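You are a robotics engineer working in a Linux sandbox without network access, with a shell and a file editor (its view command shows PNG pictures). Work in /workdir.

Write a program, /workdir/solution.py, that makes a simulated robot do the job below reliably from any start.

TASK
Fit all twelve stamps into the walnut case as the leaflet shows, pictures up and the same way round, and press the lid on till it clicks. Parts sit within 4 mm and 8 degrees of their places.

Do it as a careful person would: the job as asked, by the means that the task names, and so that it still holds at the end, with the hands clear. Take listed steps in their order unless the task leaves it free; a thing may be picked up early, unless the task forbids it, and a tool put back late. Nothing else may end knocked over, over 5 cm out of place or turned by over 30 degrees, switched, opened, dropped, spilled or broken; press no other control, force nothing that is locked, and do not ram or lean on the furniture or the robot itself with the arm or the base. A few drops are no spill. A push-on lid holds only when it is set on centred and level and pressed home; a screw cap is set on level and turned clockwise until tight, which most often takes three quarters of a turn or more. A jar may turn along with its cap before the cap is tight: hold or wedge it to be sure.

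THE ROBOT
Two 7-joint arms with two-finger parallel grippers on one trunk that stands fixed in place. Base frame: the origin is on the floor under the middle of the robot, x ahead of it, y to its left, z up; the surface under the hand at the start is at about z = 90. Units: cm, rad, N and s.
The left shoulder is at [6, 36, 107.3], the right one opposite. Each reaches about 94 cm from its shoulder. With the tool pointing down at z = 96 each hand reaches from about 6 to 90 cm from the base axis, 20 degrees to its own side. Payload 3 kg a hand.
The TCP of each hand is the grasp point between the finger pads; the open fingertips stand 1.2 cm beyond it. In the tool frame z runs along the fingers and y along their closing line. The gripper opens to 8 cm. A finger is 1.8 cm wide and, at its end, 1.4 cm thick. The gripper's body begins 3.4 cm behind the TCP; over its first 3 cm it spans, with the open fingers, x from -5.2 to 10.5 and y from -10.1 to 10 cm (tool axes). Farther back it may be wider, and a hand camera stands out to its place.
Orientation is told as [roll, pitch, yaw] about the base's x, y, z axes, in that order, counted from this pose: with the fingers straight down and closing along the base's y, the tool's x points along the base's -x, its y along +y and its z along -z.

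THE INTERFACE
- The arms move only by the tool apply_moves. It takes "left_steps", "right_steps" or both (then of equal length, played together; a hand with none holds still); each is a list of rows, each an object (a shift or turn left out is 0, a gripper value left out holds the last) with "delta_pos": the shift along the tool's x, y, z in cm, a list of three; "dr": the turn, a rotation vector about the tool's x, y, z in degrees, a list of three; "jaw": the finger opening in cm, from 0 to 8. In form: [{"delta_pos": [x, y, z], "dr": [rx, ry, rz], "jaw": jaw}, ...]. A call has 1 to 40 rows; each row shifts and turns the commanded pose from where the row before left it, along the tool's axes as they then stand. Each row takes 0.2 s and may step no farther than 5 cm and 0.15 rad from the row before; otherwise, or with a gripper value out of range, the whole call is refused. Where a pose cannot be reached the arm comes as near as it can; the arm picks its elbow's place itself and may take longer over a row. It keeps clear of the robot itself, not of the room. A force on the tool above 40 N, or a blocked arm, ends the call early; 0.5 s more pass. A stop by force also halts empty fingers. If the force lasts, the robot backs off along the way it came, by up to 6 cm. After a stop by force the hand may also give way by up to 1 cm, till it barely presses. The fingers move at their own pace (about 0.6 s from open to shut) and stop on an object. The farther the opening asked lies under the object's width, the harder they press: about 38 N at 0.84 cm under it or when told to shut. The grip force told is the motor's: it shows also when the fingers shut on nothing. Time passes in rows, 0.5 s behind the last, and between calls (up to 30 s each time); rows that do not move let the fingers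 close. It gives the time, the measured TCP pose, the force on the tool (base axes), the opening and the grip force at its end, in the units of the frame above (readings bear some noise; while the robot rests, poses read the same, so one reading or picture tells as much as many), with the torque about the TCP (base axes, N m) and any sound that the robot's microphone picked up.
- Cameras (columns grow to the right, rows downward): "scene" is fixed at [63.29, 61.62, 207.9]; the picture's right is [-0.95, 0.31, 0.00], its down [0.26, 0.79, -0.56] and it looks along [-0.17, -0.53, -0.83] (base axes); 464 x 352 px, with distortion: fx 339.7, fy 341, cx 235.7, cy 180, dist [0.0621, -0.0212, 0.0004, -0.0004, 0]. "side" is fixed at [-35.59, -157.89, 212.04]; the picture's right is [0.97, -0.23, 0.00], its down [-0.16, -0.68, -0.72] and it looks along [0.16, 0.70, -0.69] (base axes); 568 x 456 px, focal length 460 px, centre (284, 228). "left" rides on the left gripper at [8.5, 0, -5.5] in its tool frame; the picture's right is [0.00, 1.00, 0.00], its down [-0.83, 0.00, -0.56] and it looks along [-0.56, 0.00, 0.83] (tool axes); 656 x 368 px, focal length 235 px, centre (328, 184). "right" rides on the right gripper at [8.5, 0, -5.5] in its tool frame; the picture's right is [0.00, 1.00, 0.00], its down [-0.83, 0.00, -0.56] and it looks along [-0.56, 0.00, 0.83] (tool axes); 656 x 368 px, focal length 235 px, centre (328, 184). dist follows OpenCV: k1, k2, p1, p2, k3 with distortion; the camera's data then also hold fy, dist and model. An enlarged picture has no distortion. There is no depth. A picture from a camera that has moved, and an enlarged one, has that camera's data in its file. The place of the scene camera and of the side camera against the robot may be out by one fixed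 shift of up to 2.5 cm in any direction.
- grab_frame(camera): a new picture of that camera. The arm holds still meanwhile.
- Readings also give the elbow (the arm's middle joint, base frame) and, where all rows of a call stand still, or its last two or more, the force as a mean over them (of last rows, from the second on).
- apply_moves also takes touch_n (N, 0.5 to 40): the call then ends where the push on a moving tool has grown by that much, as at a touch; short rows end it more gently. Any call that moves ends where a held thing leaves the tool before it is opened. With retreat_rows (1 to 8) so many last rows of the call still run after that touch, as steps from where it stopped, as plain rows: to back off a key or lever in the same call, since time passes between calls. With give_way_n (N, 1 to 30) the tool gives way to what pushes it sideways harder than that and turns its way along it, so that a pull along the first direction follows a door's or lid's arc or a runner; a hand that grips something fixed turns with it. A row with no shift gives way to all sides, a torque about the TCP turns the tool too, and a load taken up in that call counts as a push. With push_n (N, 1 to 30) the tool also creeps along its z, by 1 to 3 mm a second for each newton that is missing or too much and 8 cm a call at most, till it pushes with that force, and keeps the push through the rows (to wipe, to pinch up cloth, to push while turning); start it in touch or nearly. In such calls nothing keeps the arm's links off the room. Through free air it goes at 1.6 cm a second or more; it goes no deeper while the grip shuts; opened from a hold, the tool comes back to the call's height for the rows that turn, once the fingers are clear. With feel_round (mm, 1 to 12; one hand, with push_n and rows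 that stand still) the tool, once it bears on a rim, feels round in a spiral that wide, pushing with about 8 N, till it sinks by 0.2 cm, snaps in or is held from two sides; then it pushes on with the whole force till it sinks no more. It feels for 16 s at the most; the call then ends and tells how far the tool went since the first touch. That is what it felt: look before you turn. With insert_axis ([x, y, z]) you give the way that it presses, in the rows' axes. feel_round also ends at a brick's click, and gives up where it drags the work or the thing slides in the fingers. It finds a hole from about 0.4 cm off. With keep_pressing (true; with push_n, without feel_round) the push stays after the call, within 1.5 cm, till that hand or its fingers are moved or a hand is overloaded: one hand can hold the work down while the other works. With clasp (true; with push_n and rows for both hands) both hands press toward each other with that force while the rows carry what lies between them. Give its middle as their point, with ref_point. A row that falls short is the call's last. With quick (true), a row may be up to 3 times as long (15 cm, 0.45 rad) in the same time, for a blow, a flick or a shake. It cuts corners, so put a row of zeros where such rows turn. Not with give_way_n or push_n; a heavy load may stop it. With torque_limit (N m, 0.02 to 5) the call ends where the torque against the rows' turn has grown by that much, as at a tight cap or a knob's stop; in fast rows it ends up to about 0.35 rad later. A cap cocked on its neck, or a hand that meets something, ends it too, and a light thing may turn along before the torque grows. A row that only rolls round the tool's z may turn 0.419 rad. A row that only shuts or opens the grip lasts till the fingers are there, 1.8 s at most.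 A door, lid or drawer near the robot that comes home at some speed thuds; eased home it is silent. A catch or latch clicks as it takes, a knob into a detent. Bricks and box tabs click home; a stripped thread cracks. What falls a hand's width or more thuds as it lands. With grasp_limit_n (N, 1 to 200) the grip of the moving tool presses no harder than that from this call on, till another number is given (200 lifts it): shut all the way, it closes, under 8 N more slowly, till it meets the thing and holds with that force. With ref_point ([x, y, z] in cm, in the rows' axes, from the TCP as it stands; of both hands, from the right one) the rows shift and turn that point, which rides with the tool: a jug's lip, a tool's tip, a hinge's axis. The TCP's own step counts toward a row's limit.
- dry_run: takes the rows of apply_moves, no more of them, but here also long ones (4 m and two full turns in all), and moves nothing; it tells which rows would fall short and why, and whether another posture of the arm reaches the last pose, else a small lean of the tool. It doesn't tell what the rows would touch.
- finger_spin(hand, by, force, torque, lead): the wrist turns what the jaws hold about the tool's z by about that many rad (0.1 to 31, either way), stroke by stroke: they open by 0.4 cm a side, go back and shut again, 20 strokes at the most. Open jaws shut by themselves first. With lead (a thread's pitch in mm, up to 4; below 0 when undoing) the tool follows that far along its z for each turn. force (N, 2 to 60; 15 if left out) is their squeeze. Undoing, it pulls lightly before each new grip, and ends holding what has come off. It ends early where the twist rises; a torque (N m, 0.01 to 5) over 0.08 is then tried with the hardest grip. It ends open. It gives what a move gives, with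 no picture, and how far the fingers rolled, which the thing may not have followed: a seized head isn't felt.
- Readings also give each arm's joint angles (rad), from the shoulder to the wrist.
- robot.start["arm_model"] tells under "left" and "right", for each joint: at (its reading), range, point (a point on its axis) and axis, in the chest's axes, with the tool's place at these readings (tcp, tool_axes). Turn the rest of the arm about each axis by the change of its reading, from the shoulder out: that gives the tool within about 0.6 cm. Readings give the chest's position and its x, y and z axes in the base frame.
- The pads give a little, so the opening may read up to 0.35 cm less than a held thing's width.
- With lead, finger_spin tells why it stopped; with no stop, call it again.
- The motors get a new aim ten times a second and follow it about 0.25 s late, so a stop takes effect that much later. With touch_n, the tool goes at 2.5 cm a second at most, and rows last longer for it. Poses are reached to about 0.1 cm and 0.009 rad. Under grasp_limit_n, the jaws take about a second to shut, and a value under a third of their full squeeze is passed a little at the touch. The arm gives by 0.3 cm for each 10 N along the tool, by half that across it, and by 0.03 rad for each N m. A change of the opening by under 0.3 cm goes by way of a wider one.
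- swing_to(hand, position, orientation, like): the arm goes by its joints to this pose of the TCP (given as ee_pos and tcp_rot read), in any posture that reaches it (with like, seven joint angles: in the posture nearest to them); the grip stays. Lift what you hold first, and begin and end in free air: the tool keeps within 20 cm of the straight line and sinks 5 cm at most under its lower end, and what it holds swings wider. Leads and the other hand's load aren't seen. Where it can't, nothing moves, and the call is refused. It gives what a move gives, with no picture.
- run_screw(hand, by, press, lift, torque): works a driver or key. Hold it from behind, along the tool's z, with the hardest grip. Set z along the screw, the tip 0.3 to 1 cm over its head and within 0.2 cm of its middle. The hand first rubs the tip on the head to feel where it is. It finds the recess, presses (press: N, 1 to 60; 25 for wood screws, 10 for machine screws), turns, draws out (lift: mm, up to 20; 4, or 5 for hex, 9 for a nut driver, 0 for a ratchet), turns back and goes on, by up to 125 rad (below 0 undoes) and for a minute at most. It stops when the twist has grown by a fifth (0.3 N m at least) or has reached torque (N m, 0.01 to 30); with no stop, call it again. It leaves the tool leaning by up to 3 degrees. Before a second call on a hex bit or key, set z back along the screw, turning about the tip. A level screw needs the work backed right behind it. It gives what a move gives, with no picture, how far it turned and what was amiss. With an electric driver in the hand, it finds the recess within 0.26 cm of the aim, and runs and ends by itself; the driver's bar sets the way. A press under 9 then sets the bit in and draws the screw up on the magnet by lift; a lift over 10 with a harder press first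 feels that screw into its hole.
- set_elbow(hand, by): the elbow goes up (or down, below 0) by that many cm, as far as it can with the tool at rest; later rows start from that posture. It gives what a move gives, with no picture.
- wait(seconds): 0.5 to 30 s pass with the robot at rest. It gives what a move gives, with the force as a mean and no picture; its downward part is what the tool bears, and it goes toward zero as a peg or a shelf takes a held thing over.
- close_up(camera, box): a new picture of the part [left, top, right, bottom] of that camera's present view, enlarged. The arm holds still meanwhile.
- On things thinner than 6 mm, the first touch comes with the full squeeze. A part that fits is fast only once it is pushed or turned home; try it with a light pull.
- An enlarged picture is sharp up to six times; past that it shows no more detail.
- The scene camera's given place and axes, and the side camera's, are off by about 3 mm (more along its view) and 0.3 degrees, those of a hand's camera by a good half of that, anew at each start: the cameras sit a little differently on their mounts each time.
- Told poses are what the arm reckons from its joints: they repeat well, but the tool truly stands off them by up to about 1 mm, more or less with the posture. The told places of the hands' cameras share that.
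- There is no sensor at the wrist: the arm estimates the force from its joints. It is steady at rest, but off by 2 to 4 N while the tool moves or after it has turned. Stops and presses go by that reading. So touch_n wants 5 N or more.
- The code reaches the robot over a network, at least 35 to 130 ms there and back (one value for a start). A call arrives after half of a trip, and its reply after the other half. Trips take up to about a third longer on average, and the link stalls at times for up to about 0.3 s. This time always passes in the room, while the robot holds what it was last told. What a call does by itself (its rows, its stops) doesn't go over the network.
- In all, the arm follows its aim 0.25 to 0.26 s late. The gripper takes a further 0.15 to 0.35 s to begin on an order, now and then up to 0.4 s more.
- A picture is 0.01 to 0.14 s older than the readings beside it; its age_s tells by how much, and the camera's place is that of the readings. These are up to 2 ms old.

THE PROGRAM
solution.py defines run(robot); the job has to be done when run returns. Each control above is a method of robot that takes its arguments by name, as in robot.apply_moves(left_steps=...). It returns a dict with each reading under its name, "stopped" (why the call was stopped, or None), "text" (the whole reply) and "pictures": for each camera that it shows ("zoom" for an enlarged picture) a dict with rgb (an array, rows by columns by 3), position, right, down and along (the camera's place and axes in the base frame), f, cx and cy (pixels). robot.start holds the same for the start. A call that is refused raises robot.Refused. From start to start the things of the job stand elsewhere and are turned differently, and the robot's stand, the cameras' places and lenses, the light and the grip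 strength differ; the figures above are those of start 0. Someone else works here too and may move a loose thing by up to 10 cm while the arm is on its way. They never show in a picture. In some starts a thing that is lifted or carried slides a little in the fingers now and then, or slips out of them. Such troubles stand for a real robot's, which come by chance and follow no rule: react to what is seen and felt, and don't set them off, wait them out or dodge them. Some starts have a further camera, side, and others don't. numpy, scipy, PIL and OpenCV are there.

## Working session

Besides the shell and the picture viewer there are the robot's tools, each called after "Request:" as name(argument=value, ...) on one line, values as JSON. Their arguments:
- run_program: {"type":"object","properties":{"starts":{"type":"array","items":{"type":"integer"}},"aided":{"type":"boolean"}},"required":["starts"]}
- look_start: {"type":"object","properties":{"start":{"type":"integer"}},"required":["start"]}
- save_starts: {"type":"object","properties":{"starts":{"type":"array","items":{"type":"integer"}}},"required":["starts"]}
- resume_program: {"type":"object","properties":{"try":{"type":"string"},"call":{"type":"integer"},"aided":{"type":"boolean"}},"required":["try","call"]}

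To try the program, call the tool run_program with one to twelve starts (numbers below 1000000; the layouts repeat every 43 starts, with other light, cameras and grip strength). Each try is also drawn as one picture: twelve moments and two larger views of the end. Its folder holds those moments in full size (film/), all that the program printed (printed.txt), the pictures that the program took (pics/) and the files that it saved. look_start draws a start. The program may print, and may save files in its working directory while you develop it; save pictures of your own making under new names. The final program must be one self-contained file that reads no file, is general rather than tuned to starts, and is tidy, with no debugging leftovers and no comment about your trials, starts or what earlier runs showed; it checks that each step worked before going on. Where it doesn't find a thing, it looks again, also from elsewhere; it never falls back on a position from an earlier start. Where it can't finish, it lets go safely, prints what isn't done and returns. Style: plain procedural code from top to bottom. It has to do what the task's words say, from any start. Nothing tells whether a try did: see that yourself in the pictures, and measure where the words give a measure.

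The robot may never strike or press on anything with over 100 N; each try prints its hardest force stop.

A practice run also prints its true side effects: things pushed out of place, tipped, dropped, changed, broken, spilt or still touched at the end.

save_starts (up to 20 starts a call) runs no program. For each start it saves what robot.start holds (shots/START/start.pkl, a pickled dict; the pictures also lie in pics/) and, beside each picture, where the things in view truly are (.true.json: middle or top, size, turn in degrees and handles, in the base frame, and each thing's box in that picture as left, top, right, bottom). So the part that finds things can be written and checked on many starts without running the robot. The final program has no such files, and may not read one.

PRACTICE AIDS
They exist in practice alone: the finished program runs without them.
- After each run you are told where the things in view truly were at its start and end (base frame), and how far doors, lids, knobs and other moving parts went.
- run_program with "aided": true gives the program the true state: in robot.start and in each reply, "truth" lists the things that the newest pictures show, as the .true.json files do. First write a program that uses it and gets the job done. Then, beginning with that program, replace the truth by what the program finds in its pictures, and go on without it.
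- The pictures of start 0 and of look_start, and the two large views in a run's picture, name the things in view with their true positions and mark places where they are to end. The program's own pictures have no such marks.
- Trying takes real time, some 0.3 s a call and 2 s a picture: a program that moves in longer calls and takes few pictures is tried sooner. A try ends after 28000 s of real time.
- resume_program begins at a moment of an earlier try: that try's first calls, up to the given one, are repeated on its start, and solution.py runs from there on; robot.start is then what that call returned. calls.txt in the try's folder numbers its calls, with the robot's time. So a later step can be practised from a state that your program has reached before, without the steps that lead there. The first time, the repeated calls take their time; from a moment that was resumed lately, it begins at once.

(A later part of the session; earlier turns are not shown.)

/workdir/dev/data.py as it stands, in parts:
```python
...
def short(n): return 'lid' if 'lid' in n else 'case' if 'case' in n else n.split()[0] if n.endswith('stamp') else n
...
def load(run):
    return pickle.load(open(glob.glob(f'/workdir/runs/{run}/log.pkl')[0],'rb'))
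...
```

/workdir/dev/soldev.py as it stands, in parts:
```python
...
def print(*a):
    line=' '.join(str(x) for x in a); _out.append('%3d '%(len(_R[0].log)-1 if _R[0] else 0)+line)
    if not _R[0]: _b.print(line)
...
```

View /tmp/m.png

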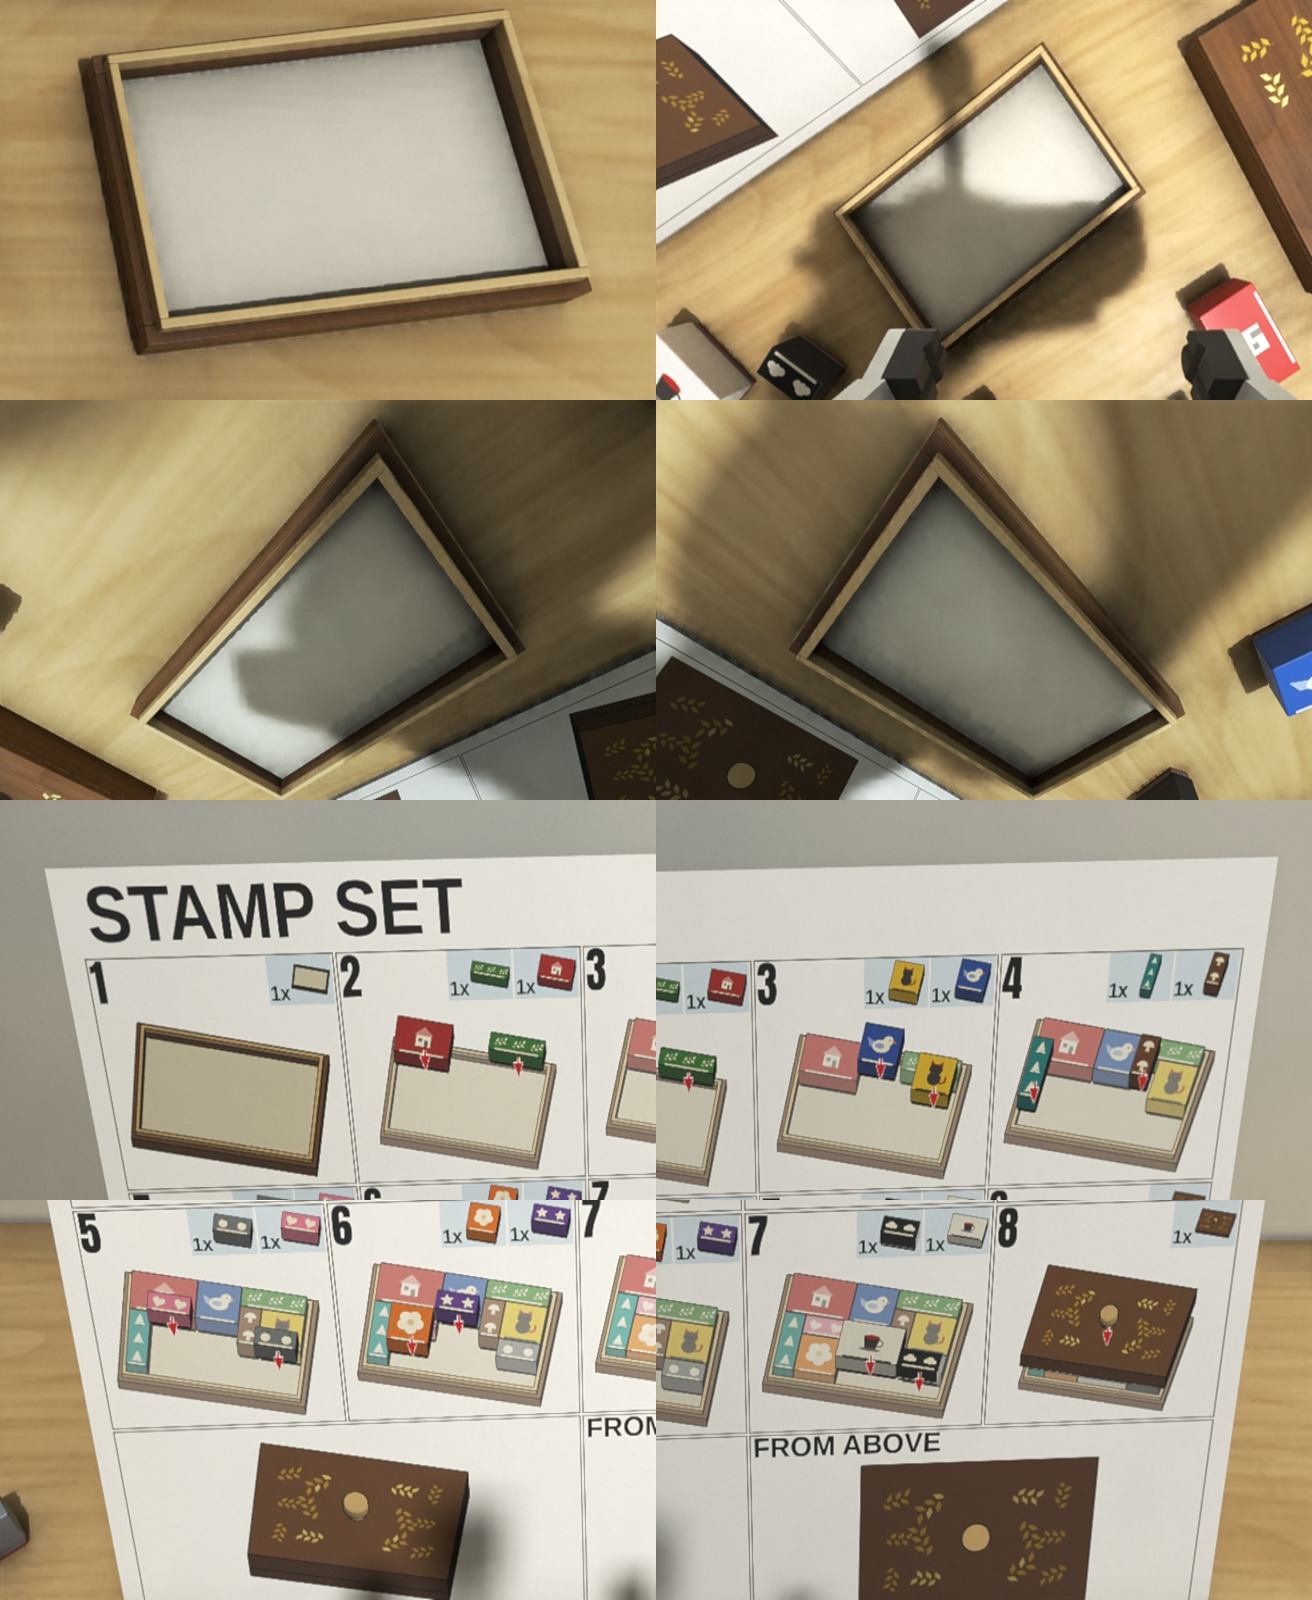

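```bash
cd /workdir/dev; ./d 022_start6 | sed -n '/DROP house/,$p' | grep -v MISS | head -50 | cut -c1-170; echo; ./d 022_start44 | sed -n '/DROP heart/,$p' | grep -v MISS| head -40 | cut -c1-170
```

```text
 25 DROP house stamp [63. 42.58]
 32 track cup .23 1.0 [-.07 .07 .02] 
 33 spot house .89 [63.01 42.37] .52 .99
 33 FREE 1.0 [-.21 -.05 2.53 .1 .1 0] err [-.1 -.2 -2.55] true tilt 0
 37 lead house P .89 1.0 2.53 0 err [-.04 -.03 -.06] true tilt 0
 37 lead house P .88 1.0 2.53 0 err [-.04 -.03 -.06] true tilt 0
 37 lead house P .87 1.0 2.53 0 err [-.04 -.03 -.06] true tilt 0
 37 lead house B .74 .53 2.58 177 err [.05 -.11 .11] true tilt 0
 37 lead house B .7 .52 2.45 177 err [.01 -.06 .02] true tilt 0
 39 track cup .32 1.0 [-.15 .09 0] 
 40 spot house .91 [63.67 41.71] .58 .86
 40 FREE 1.0 [-.35 -.95 2.43 .6 .2 .1] err [.5 -.92 -2.55] true tilt 0
 46 lead house P .9 1.0 2.5 0 err [-.05 -.04 -.08] true tilt 0
 46 lead house P .81 1.0 2.5 0 err [-.05 -.04 -.08] true tilt 0
 46 lead house P .79 1.0 2.5 0 err [-.05 -.04 -.08] true tilt 0
 47 lead house P .9 1.0 2.53 0 err [-.06 -.04 -.05] true tilt 0
 47 lead house P .75 1.0 2.53 0 err [-.06 -.04 -.05] true tilt 0
 47 lead house P .71 1.0 2.53 0 err [-.06 -.04 -.05] true tilt 0
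 50 track cup .15 1.0 [-.3 .27 .01] 
 51 spot house .9 [63.67 43.25] .53 .99
 51 FREE 1.0 [.76 -.04 2.57 -.2 .3 0] err [.43 .54 -2.55] true tilt 0
 56 lead house P .89 1.0 2.52 1 err [-.03 -.04 -.05] true tilt 0
 56 lead house P .86 1.0 2.51 1 err [-.03 -.04 -.05] true tilt 0
 56 lead house P .86 1.0 2.52 1 err [-.03 -.04 -.05] true tilt 0
 56 lead house B .7 .59 2.47 178 err [.03 -.02 .02] true tilt 0
 56 lead house B .69 .58 2.04 168 err [.19 .14 .12] true tilt 0
 57 lead house B .56 .63 2.51 177 err [.03 -.02 .06] true tilt 0
 57 lead house B .55 .58 2.36 175 err [.06 -.03 .03] true tilt 0
 59 track cup .41 1.0 [-.02 -.03 .02] 
 60 spot house .81 [62.35 42.37] .60 .84
 60 FREE 1.0 [-.59 .48 2.49 -1. .6 -.1] err [-.75 -.23 -2.57] true tilt 0
 65 lead house P .77 1.0 2.45 0 err [-.03 -.05 -.14] true tilt 0
 65 lead house P .76 1.0 2.45 0 err [-.03 -.05 -.14] true tilt 0
 65 lead house P .75 1.0 2.45 0 err [-.03 -.05 -.14] true tilt 0
 65 lead house B .52 .73 2.07 170 err [-.09 -.05 -.04] true tilt 0
 65 lead house B .52 .71 2.58 176 err [.04 -.05 .18] true tilt 0
 66 lead house P .78 1.0 2.43 1 err [-.02 -.05 -.13] true tilt 0
 66 lead house P .77 1.0 2.44 1 err [-.02 -.05 -.13] true tilt 0
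 66 lead house P .75 1.0 2.43 1 err [-.02 -.05 -.13] true tilt 0
 66 lead house B .52 .72 2.59 176 err [.04 -.05 .19] true tilt 0
 66 lead house B .51 .74 2.13 170 err [-.1 -.03 .05] true tilt 0
 68 track cup .2 1.0 [-.21 .05 .01] 
 69 spot house .9 [64.33 42.37] .6 .84
 69 FREE 1.0 [.63 -1.04 2.47 .4 0 0] err [1.16 -.17 -2.55] true tilt 0
 75 lead house P .92 1.0 2.63 0 err [-.13 -.05 .03] true tilt 0
 75 lead house P .84 1.0 2.63 0 err [-.13 -.05 .03] true tilt 0
 75 lead house P .83 1.0 2.63 0 err [-.13 -.05 .03] true tilt 0
 76 lead house P .88 1.0 2.64 0 err [-.12 -.05 .04] true tilt 0
 76 lead house P .86 1.0 2.64 0 err [-.12 -.05 .04] true tilt 0
 76 lead house P .84 1.0 2.64 0 err [-.12 -.05 .04] true tilt 0

479 DROP heart stamp [84.92 39.77]
486 track cup .28 1.0 [.04 -.03 -.03] 
487 spot heart .79 [85.49 39.72] .61 .99
487 FREE .99 [.15 -.2 2.48 1.9 -.3 .2] err [.2 .1 -2.55] true tilt 0
493 lead heart P .79 1.0 2.58 1 err [-.02 -.01 .01] true tilt 0
493 lead heart P .79 1.0 2.58 1 err [-.02 -.01 .01] true tilt 0
493 lead heart P .78 1.0 2.58 1 err [-.02 -.01 .01] true tilt 0
496 track cup .29 1.0 [.06 -.03 -.03] 
497 spot heart .86 [85.93 39.06] .61 .99
497 FREE .99 [-.49 -.82 2.39 1.2 -1. -.5] err [.68 -.7 -2.56] true tilt 0
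503 lead heart P .85 1.0 2.63 0 err [-.05 .02 .03] true tilt 0
503 lead heart P .84 .92 2.48 37 err [.72 -.22 .25] true tilt 0
503 lead heart P .82 1.0 2.63 0 err [-.05 .02 .03] true tilt 0
505 track cup .31 1.0 [.04 -.01 -.04] 
506 spot heart .86 [85.93 40.6] .61 .99
506 FREE 1.0 [.95 -.48 2.44 .9 .4 -.1] err [.68 .83 -2.55] true tilt 0
512 lead heart P .82 1.0 2.6 0 err [-.06 -.01 0] true tilt 0
512 lead heart P .82 1.0 2.6 0 err [-.06 -.01 0] true tilt 0
512 lead heart P .79 1.0 2.6 0 err [-.06 -.01 0] true tilt 0
515 track cup .23 1.0 [.08 -.06 .01] 
516 spot heart .81 [84.61 39.72] .61 .99
516 FREE .99 [-.07 .49 2.47 -2.5 .2 -.2] err [-.51 .03 -2.55] true tilt 0
522 lead heart P .74 1.0 2.53 2 err [-.06 -.01 -.04] true tilt 0
522 lead heart P .73 1.0 2.52 2 err [-.07 -.01 -.04] true tilt 0
522 lead heart P .72 1.0 2.53 2 err [-.06 -.01 -.04] true tilt 0
524 track cup .28 1.0 [.08 -.03 -.03] 
525 spot heart .86 [86.59 39.72] .61 .99
525 FREE 1.0 [.37 -1.25 2.38 .9 .8 .2] err [1.35 .04 -2.56] true tilt 0
530 lead heart P .85 .99 2.67 1 err [-.12 -.03 .09] true tilt 0
530 lead heart P .79 .99 2.67 1 err [-.12 -.03 .09] true tilt 0
530 lead heart P .79 .99 2.67 1 err [-.12 -.03 .09] true tilt 0
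533 track cup .3 1.0 [.06 -.05 -.02] 
534 spot heart .88 [85.84 39.78] .61 .99
534 FREE .99 [.17 -.57 2.44 1.5 .8 0] err [.57 .02 -2.56] true tilt 0
540 lead heart P .83 1.0 2.55 1 err [-.01 -.01 -.04] true tilt 0
540 lead heart P .83 1.0 2.55 1 err [-.02 -.01 -.04] true tilt 0
540 lead heart P .83 1.0 2.55 1 err [-.02 -.01 -.04] true tilt 0
541 lead heart P .72 1.0 2.55 1 err [-.02 -.01 -.03] true tilt 0
541 lead heart P .67 1.0 2.55 1 err [-.01 -.01 -.03] true tilt 0
541 lead heart P .62 1.0 2.55 1 err [-.02 -.01 -.03] true tilt 0
```

```bash
cd /workdir/dev; ./d 022_start5 | sed -n '/DROP apple/,$p' | grep -v MISS | head -64 | cut -c1-150
```

```text
467 DROP apple case [76.99 7.31]
480 lead apple P .63 .61 -2.0 5 err [-12.14 8.67 -3.27] true tilt 0
480 lead apple P .62 .58 -1.83 48 err [-12.84 9.13 -2.81] true tilt 0
480 lead apple P .61 .61 -2.0 5 err [-12.14 8.67 -3.27] true tilt 0
481 lead apple B .49 .56 -2.23 104 err [-4.43 1.19 -2.74] true tilt 0
481 lead apple B .47 .54 -1.43 112 err [-4.41 1.36 -3.87] true tilt 0
483 lead apple P .52 .57 -1.71 63 err [-14.92 -13.54 -1.97] true tilt 0
483 lead apple B .5 .57 -2.02 86 err [-15.51 -13.8 -2.95] true tilt 0
483 lead apple B .49 .55 -1.96 82 err [-15.4 -13.56 -2.79] true tilt 0
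492 lead apple P .63 .65 -2.0 6 err [-12.17 8.67 -3.22] true tilt 0
492 lead apple P .63 .64 -2.0 7 err [-12.17 8.71 -3.23] true tilt 0
492 lead apple P .61 .65 -2.0 6 err [-12.14 8.7 -3.24] true tilt 0
493 lead apple B .46 .58 -1.19 91 err [-4.08 .66 -4.08] true tilt 0
494 lead apple P .61 1.0 .03 1 err [0 0 .01] true tilt 0
494 lead apple P .61 1.0 .03 1 err [0 0 .01] true tilt 0
494 FALLEN apple False 1.0 [76.99 7.39 95.81] 1 err [0 0 .01] true tilt 0
496 case .95 .64 [-.01 .01 -.01 .1 .1 0]
496 house .43 [-.07 .07 -.3] (-.08, .08) free .43 [.09 -.2 -.1]
496 tree .77 [-.02 .04 -.5] (-.08, .06) free .77 [-.01 -.1 1.1]
496 toadstool .98 [.03 .07 -.3] (.16, .16) free .98 [.2 -1.9 .4]
498 case .92 .71 [-.01 0 .05 -.1 -.1 0]
498 house .48 [-.05 .05 .7] (-.08, .08) free .5 [.17 1.1 -7.5]
500 case .93 .62 [0 .02 -.03 0 -.1 0]
500 house .37 [-.02 .11 -1.4] (-.08, .08) free .38 [.27 -.7 0]
503 case .89 .64 [-.11 .02 -.02 0 .2 .1]
503 house .44 [-.06 .08 -.4] (-.08, .08) free .44 [.12 2. -.9]
505 case .94 .58 [0 .01 .01 .2 .1 0]
505 house .34 [0 .05 .7] (-.08, .08) free .42 [-.4 -3.8 12.9]
505 NOT SEATED house
507 track apple .96 .99 [.03 .06 .25] (8, 'err [-.1 .18 .26] true tilt 0')
513 lead house B .4 .56 -1.05 154 err [.61 .36 .18] true tilt 0
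514 lead house B .4 .57 -.91 165 err [.43 -.19 -.23] true tilt 0
515 lead house B .42 .57 -4.52 150 err [15.25 -12.56 -1.11] true tilt 0
515 lead house B .39 .56 -5.93 154 err [16.26 -9.93 -.72] true tilt 0
517 track apple .94 .99 [-.07 .15 .04] (2, 'err [-.09 .23 .3] true tilt 0')
526 track apple .96 .99 [-.01 -.19 -.12] (4, 'err [.03 .05 .18] true tilt 0')
534 track apple .97 .99 [.2 -.01 .09] (5, 'err [.13 -.11 .27] true tilt 0')
542 track apple .97 .99 [-.27 .12 .01] (3, 'err [-.13 .19 .27] true tilt 0')
550 track apple .96 .99 [.19 -.23 .17] (4, 'err [.14 -.13 .44] true tilt 0')
565 track cup .68 1.0 [-.03 -.03 -.08] 
573 track cloud .99 .99 [.04 .05 0] 
579 track flower 1.0 .97 [.09 .02 .04] 
584 track star .96 .99 [.03 .13 .05] 
584 track heart .98 .99 [-.02 .01 .01] 
591 lead house P .42 .51 -3.57 37 err [-4.16 -17.64 -.32] true tilt 0
604 track lid .9 .95 [-.06 -.17 .03] 
609 track lid .91 1.0 [-.01 .09 .02] 
624 UNWOUND [-1.10, .68, 1.53, 1.74, -.75, 1.33, -2.48]
633 UNWOUND [-.46, .23, .65, 1.7, -.24, 1.24, -1.75]
634 Not done: the lid is off; not packed: house, apple, heart, flower, star, cup, cloud
```

```bash
cd /workdir/dev; ./d 022_start4 | sed -n '/DROP leaf/,$p' | grep -v -E "MISS|lead"| head -50 | cut -c1-150
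```

```text
 98 DROP leaf slot [80.77 -10.32]
110 FALLEN leaf True .83 [81.27 -7.98 91.57] 81 err [-.01 0 -.24] true tilt 90
112 case .99 .82 [-.02 -.03 .02 .1 .1 0]
112 house 1.0 [-.07 .02 0] (-.08, .08) free 1.0 [.07 -.3 .2]
112 ASIDE 22
112 leaf right cost 10.6 w 5.9 open 6.5 yaw/lean [150 68.] at [87.46 -46.24]
114 track leaf .95 .99 [-.09 -.02 -.22] (92, 'err [-.12 -.01 -.19] true tilt 90')
116 grip 5.85 5.92
117 held .54 .9 [-.1 -.28 .43 -1.4 -.1 0] loose .54 [.01 .46 -.59 -7.9 -.4 -.3]
128 FALLEN leaf True .82 [81.26 -7.89 91.49] 82 err [-.02 -.01 -.29] true tilt 90
128 ASIDE 82
128 leaf right cost 11.2 w 2.6 open 3.2 yaw/lean [94. 10.] at [87.46 -46.24]
130 track leaf .94 1.0 [-.04 -.06 .04] (88, 'err [-.07 -.07 -.11] true tilt 90')
132 grip 2.5 2.60
134 held .97 .88 [-.02 .12 -.03 -.3 .3 1.1] loose .98 [-.02 .14 -.04 -1. .3 1.1]
144 FALLEN leaf True .87 [87.98 -46.02 91.02] 82 err [-.1 .05 -.16] true tilt 90
144 ASIDE 22
144 leaf right cost 11.7 w 5.9 open 7.5 yaw/lean [150 68.] at [87.46 -46.24]
146 track leaf .91 1.0 [-.08 .05 -.27] (92, 'err [-.19 .08 -.2] true tilt 90')
153 FALLEN leaf True .8 [88. -45.96 90.82] 82 err [-.09 .1 -.35] true tilt 90
153 ASIDE 22
153 leaf right cost 13.3 w 5.9 open 7.5 yaw/lean [150 68.] at [87.46 -46.24]
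155 track leaf .93 1.0 [-.1 -.04 -.09] (92, 'err [-.19 .06 -.21] true tilt 90')
162 FALLEN leaf True .86 [87.96 -45.97 91.17] 83 err [-.13 .1 .01] true tilt 90
162 ASIDE 22
162 leaf right cost 21.7 w 6.1 open 6.7 yaw/lean [150 68.] at [87.46 -46.24]
164 track leaf .92 1.0 [-.05 -.03 -.42] (92, 'err [-.19 .07 -.2] true tilt 90')
171 FALLEN leaf True .88 [87.94 -45.95 91.38] 84 err [-.14 .12 .24] true tilt 90
171 ASIDE 22
171 leaf right cost 13.5 w 6.1 open 7.7 yaw/lean [150 68.] at [87.46 -46.24]
173 track leaf .94 1.0 [-.03 -.04 -.65] (92, 'err [-.18 .07 -.21] true tilt 90')
180 FALLEN leaf True .86 [87.94 -45.96 91.13] 84 err [-.14 .11 -.01] true tilt 90
180 ASIDE 22
180 leaf right cost 17.2 w 6.1 open 6.7 yaw/lean [150 68.] at [87.46 -46.24]
182 track leaf .96 1.0 [-.05 -.04 -.37] (92, 'err [-.2 .06 -.19] true tilt 90')
189 FALLEN leaf True .89 [87.95 -45.96 91.09] 84 err [-.14 .11 -.05] true tilt 90
189 ASIDE 22
189 leaf right cost 18.6 w 6.1 open 6.7 yaw/lean [150 68.] at [87.46 -46.24]
191 track leaf .96 1.0 [-.05 -.03 -.36] (92, 'err [-.19 .07 -.21] true tilt 90')
198 FALLEN leaf True .8 [88.01 -45.95 90.82] 82 err [-.07 .11 -.36] true tilt 90
199 Not done: the lid is off; not packed: leaf, cat, bird, tree, toadstool, apple, heart, flower, star, cup, cloud
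```

```bash
cd /workdir/dev; ./d 022_start4 | sed -n '/DROP leaf/,$p' | grep -E "MISS"| head -8 | cut -c1-300; cat q.py; ./p q.py 022_start4 144 149; cat v.py; python3 v.py 022_start4 1 114 117 146
```

```text
118 MISS [-.11 .06 -.36 .2 .5 .3] []
120 MISS [-.05 .03 .31 0 .1 0] []
147 MISS [-.37 .06 -2.93 .1 6.5 .4] ['right hand out of reach, approached as far as the arm can: row 2 (row 2: the arm is stretched; short by .6 cm and .08 rad)']
156 MISS [-.36 -.04 -2.9 .7 7.1 .1] ['right hand out of reach, approached as far as the arm can: row 2 (row 2: the arm is stretched; short by .5 cm and .08 rad)']
157 MISS [-.28 -.08 1.06 0 0 0] ['right hand out of reach, approached as far as the arm can: row 1 (row 1: the arm is stretched; short by 1.0 cm and .0 rad)']
165 MISS [-.34 .63 -2.84 1.3 5. .9] ['right hand out of reach, approached as far as the arm can: row 2 (row 2: the arm is stretched; short by .6 cm and .07 rad)']
166 MISS [-.26 -.25 1.02 0 0 0] ['right hand out of reach, approached as far as the arm can: row 1 (row 1: the arm is stretched; short by 1.1 cm and .0 rad)']
174 MISS [-.31 .48 -2.96 3.5 5.3 .8] ['right hand out of reach, approached as far as the arm can: row 2 (row 2: the arm is stretched; short by .7 cm and .08 rad)']
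import sys
from data import *
log=load(sys.argv[1])
for i,(n,k,r) in list(enumerate(log))[int(sys.argv[2]):int(sys.argv[3])+1]:
    for h in ('left','right'):
        if n=='swing_to' and k['hand']==h or n=='apply_moves' and h+'_steps' in k and len(k[h+'_steps'])>(3 if len(sys.argv)<5 else 0): print(i,h[0],len(k.get(h+'_steps',[])),np.round(r[h+'_ee_pos'],1).tolist(),np.degrees(r[h+'_tcp_rot']).round().astype(int).tolist(),np.round(r[h+'_joint angles'],1).tolist(),r[h+'_grip_width'],r['t'])
145 r 8 [87.4, -46.0, 95.5] [1, 8, -174] [-0.2, 1.0, 0.1, 0.8, -0.1, 1.2, -3.4] 7.5 256.0
147 r 6 [87.2, -46.0, 95.1] [1, 4, -173] [-0.1, 1.2, 0.1, 0.6, -0.1, 1.3, -3.4] 7.5 257.1
149 r 7 [81.4, -46.8, 108.8] [0, 34, -173] [-0.4, 0.4, 0.2, 1.7, 0.2, 0.5, -3.5] 8.0 260.7
import sys
from data import *
log=load(sys.argv[1]); ims=[]; sc=float(sys.argv[2])
for a in sys.argv[3:]:
    lo,hi=(a.split('-')*2)[:2]
    for i in range(int(lo),min(int(hi)+1,len(log))):
        for p in log[i][2]['pictures'].values():
            im=cv2.resize(p['rgb'],None,fx=sc,fy=sc,interpolation=cv2.INTER_AREA); cv2.putText(im,str(i),(3,18),0,.6,(255,255,0),2); ims.append(im)
tile(ims,min(len(ims),max(1,int(1800/ims[0].shape[1]))))
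```

View /tmp/m.png

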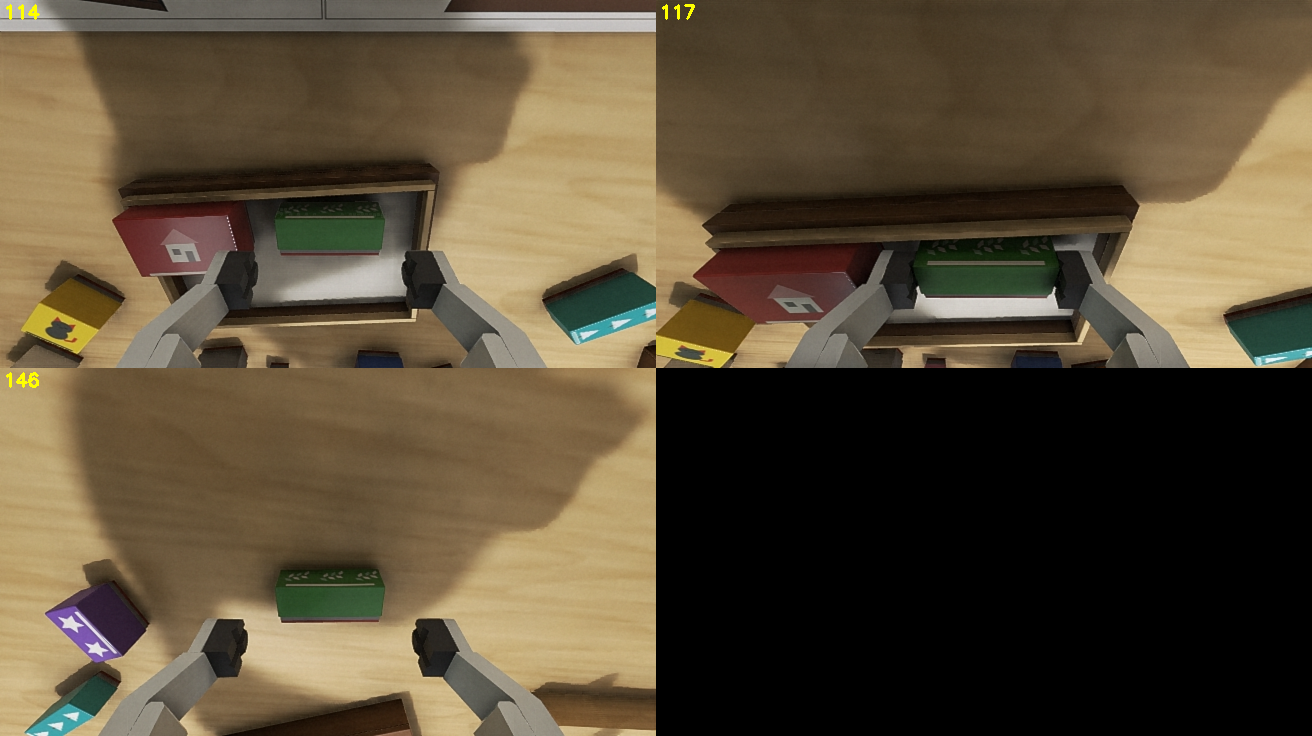

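```bash
cd /workdir/dev; cat > /tmp/a.py <<'E'
from data import *
for run,name,a,b in (('022_start17','flower',450,462),('022_start28','apple',401,412)):
    log=load(run)
    for i in range(a,b):
        n,k,r=log[i]
        T={short(t['name']):t for t in r.get('truth',[])}
        h='left' if 'left_steps' in k else 'right'
        print(i,n,h,r.get('t'),r.get(h+'_ee_pos'),r.get(h+'_tcp_rot'),r.get(h+'_grip_width'),(T[name]['centre'],T[name]['tilt']) if name in T else None)
    del log
E
./p /tmp/a.py; grep -o "flower stamp middle [^;]*" ../runs/022_start17/*.txt | head
```

```text
450 grab_frame right None None None None ([64.1, 4.0, 91.3], 0)
451 apply_moves right 825.8 [63.89, 4.07, 93.17] [0.002, 0.349, 2.523] 5.51 ([64.1, 4.0, 91.3], 0)
452 apply_moves right 827.5 [63.9, 4.06, 93.17] [0.002, 0.349, 2.523] 3.84 ([64.0, 4.0, 91.3], 0)
453 apply_moves right 834.3 [61.85, -2.13, 98.08] [0.003, 0.351, -1.156] 3.84 ([61.8, -2.0, 96.2], 0)
454 apply_moves right 836.0 [61.85, -2.14, 98.07] [0.004, 0.351, -1.164] 7.98 ([44.5, 35.2, 7.2], 129)
455 apply_moves right 837.5 [61.85, -2.14, 98.07] [0.004, 0.351, -1.164] 0.0 ([42.8, 32.4, 1.3], 180)
456 apply_moves right 839.1 [61.85, -2.14, 98.08] [0.004, 0.351, -1.164] 4.94 ([42.8, 32.4, 1.3], 180)
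457 apply_moves right 840.2 [61.81, -2.03, 100.57] [0.004, 0.351, -1.164] 4.94 ([42.8, 32.4, 1.3], 180)
458 apply_moves right 842.2 [60.9, -8.68, 108.68] [0.0, 0.595, -1.688] 8.02 ([42.8, 32.4, 1.3], 180)
459 grab_frame right None None None None ([42.8, 32.4, 1.3], 180)
460 close_up right None None None None ([42.8, 32.4, 1.3], 180)
461 close_up right None None None None ([42.8, 32.4, 1.3], 180)
401 grab_frame right None None None None ([78.6, -7.2, 91.3], 0)
402 apply_moves right 775.0 [78.55, -7.17, 93.4] [0.004, 0.354, 3.028] 3.49 ([78.6, -7.2, 91.3], 0)
403 apply_moves right 776.2 [78.51, -7.2, 93.43] [0.004, 0.354, 3.028] 1.81 ([78.6, -7.3, 91.3], 2)
404 apply_moves right 779.4 [67.3, 16.06, 98.64] [0.003, 1.253, 2.943] 1.81 ([69.0, 15.6, 97.4], 52)
405 apply_moves right 781.0 [67.3, 16.04, 98.65] [0.003, 1.253, 2.943] 7.99 ([97.0, 56.5, 12.2], 89)
406 apply_moves right 782.4 [67.3, 16.04, 98.65] [0.003, 1.253, 2.943] 0.0 ([100.7, 62.8, 1.3], 0)
407 apply_moves right 783.7 [67.3, 16.04, 98.65] [0.003, 1.253, 2.943] 2.9 ([100.7, 62.8, 1.3], 0)
408 apply_moves right 784.9 [67.33, 16.03, 101.15] [0.003, 1.251, 2.943] 2.9 ([100.7, 62.8, 1.3], 0)
409 apply_moves right 786.9 [61.41, 17.28, 108.81] [0.004, 0.595, 2.946] 8.0 ([100.7, 62.8, 1.3], 0)
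410 grab_frame right None None None None ([100.7, 62.8, 1.3], 0)
411 close_up right None None None None ([100.7, 62.8, 1.3], 0)
```

```bash
cd /workdir/dev; cat > /tmp/a.py <<'E'
import re,glob,numpy as np
rows=[]
for f in glob.glob('/workdir/runs/02[0-3]_*/dev.txt')+glob.glob('/workdir/runs/019_*/dev.txt'):
    for l in open(f):
        m=re.match(r'\s*(\d+)\s+lead (\w+) ([PB]) ([\d.]+) ([\d.]+) (-?[\d.]+) (\d+) err \[(.*)\] true tilt (\d+)',l)
        if m:
            e=np.linalg.norm([float(x) for x in m[8].split()])
            rows.append((f.split('/')[-2],int(m[1]),m[2],m[3],round(float(m[4]),2),float(m[5]),float(m[6]),int(m[7]),round(e,2),int(m[9])))
for kind,thr in (('P',.72),('B',.62)):
    R=[r for r in rows if r[3]==kind and r[5]>thr and r[6]>-.8]
    good=[r for r in R if r[8]<.7 and abs(r[7]-r[9])<15]; bad=[r for r in R if r not in good and r[6]<.8]
    print(kind,len(good),'good match pct',np.percentile([r[5] for r in good],[0,5,25,50]),'score',np.percentile([r[4] for r in good],[0,5,25,50]),'sum',np.percentile([r[4]+r[5] for r in good],[0,5,25,50]))
    seen=set()
    for r in sorted(bad,key=lambda r:-r[5]):
        if r[:2] not in seen and r[8]>1.5: print('  ',*r)
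        seen.add(r[:2])
E
python3 /tmp/a.py | head -50
```

```text
P 77 good match pct [0.96 0.96 0.99 1.  ] score [0.52  0.608 0.75  0.79 ] sum [1.52 1.6  1.75 1.79]
   022_start5 150 leaf P 0.52 0.99 0.58 51 14.09 90
   022_start28 440 apple P 0.44 0.86 -0.17 39 116.19 0
B 140 good match pct [0.63 0.66 0.8  0.86] score [0.43 0.6  0.71 0.78] sum [1.2    1.34   1.5075 1.615 ]
```

```bash
cd /workdir/dev; ./d 022_start5 | awk '$1>=135 && $1<=156' | grep -v MISS | cut -c1-130; python3 v.py 022_start5 0.6 143-151
```

```text
142 track flower .52 .99 [.04 .01 .01] 
142 track cup .72 .99 [.02 .02 -.03] 
142 track heart .86 .99 [.02 .03 .03] 
148 lead leaf B .75 .51 -1.14 84 err [.28 -.73 -1.54] true tilt 90
148 lead leaf B .72 .66 .02 90 err [.12 .01 -.06] true tilt 90
149 lead leaf B .72 .69 .19 90 err [.32 -.01 .11] true tilt 90
149 lead leaf B .72 .53 -1.23 84 err [.28 -.76 -1.6] true tilt 90
150 lead leaf P .52 .99 .58 51 err [10.68 9.11 1.17] true tilt 90
150 lead leaf P .42 .96 .24 51 err [11.23 9.37 .47] true tilt 90
150 FALLEN leaf False .99 [83.79 -1.57 94.69] 51 err [10.68 9.11 1.17] true tilt 90
152 case .94 .83 [0 .01 .01 .2 .1 0]
152 house 1.0 [-.07 .06 0] (-.08, .08) free 1.0 [.09 -.3 -.1]
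152 ASIDE 22
152 leaf left cost 6.5 w 5.9 open 7.5 yaw/lean [-210 48.] at [57.64 7.2]
154 track leaf .19 1.0 [.11 -.14 .17] (47, 'err [10.86 9.1 1.26] true tilt 90')
156 track tree .87 .99 [.01 .07 -.01] 
```

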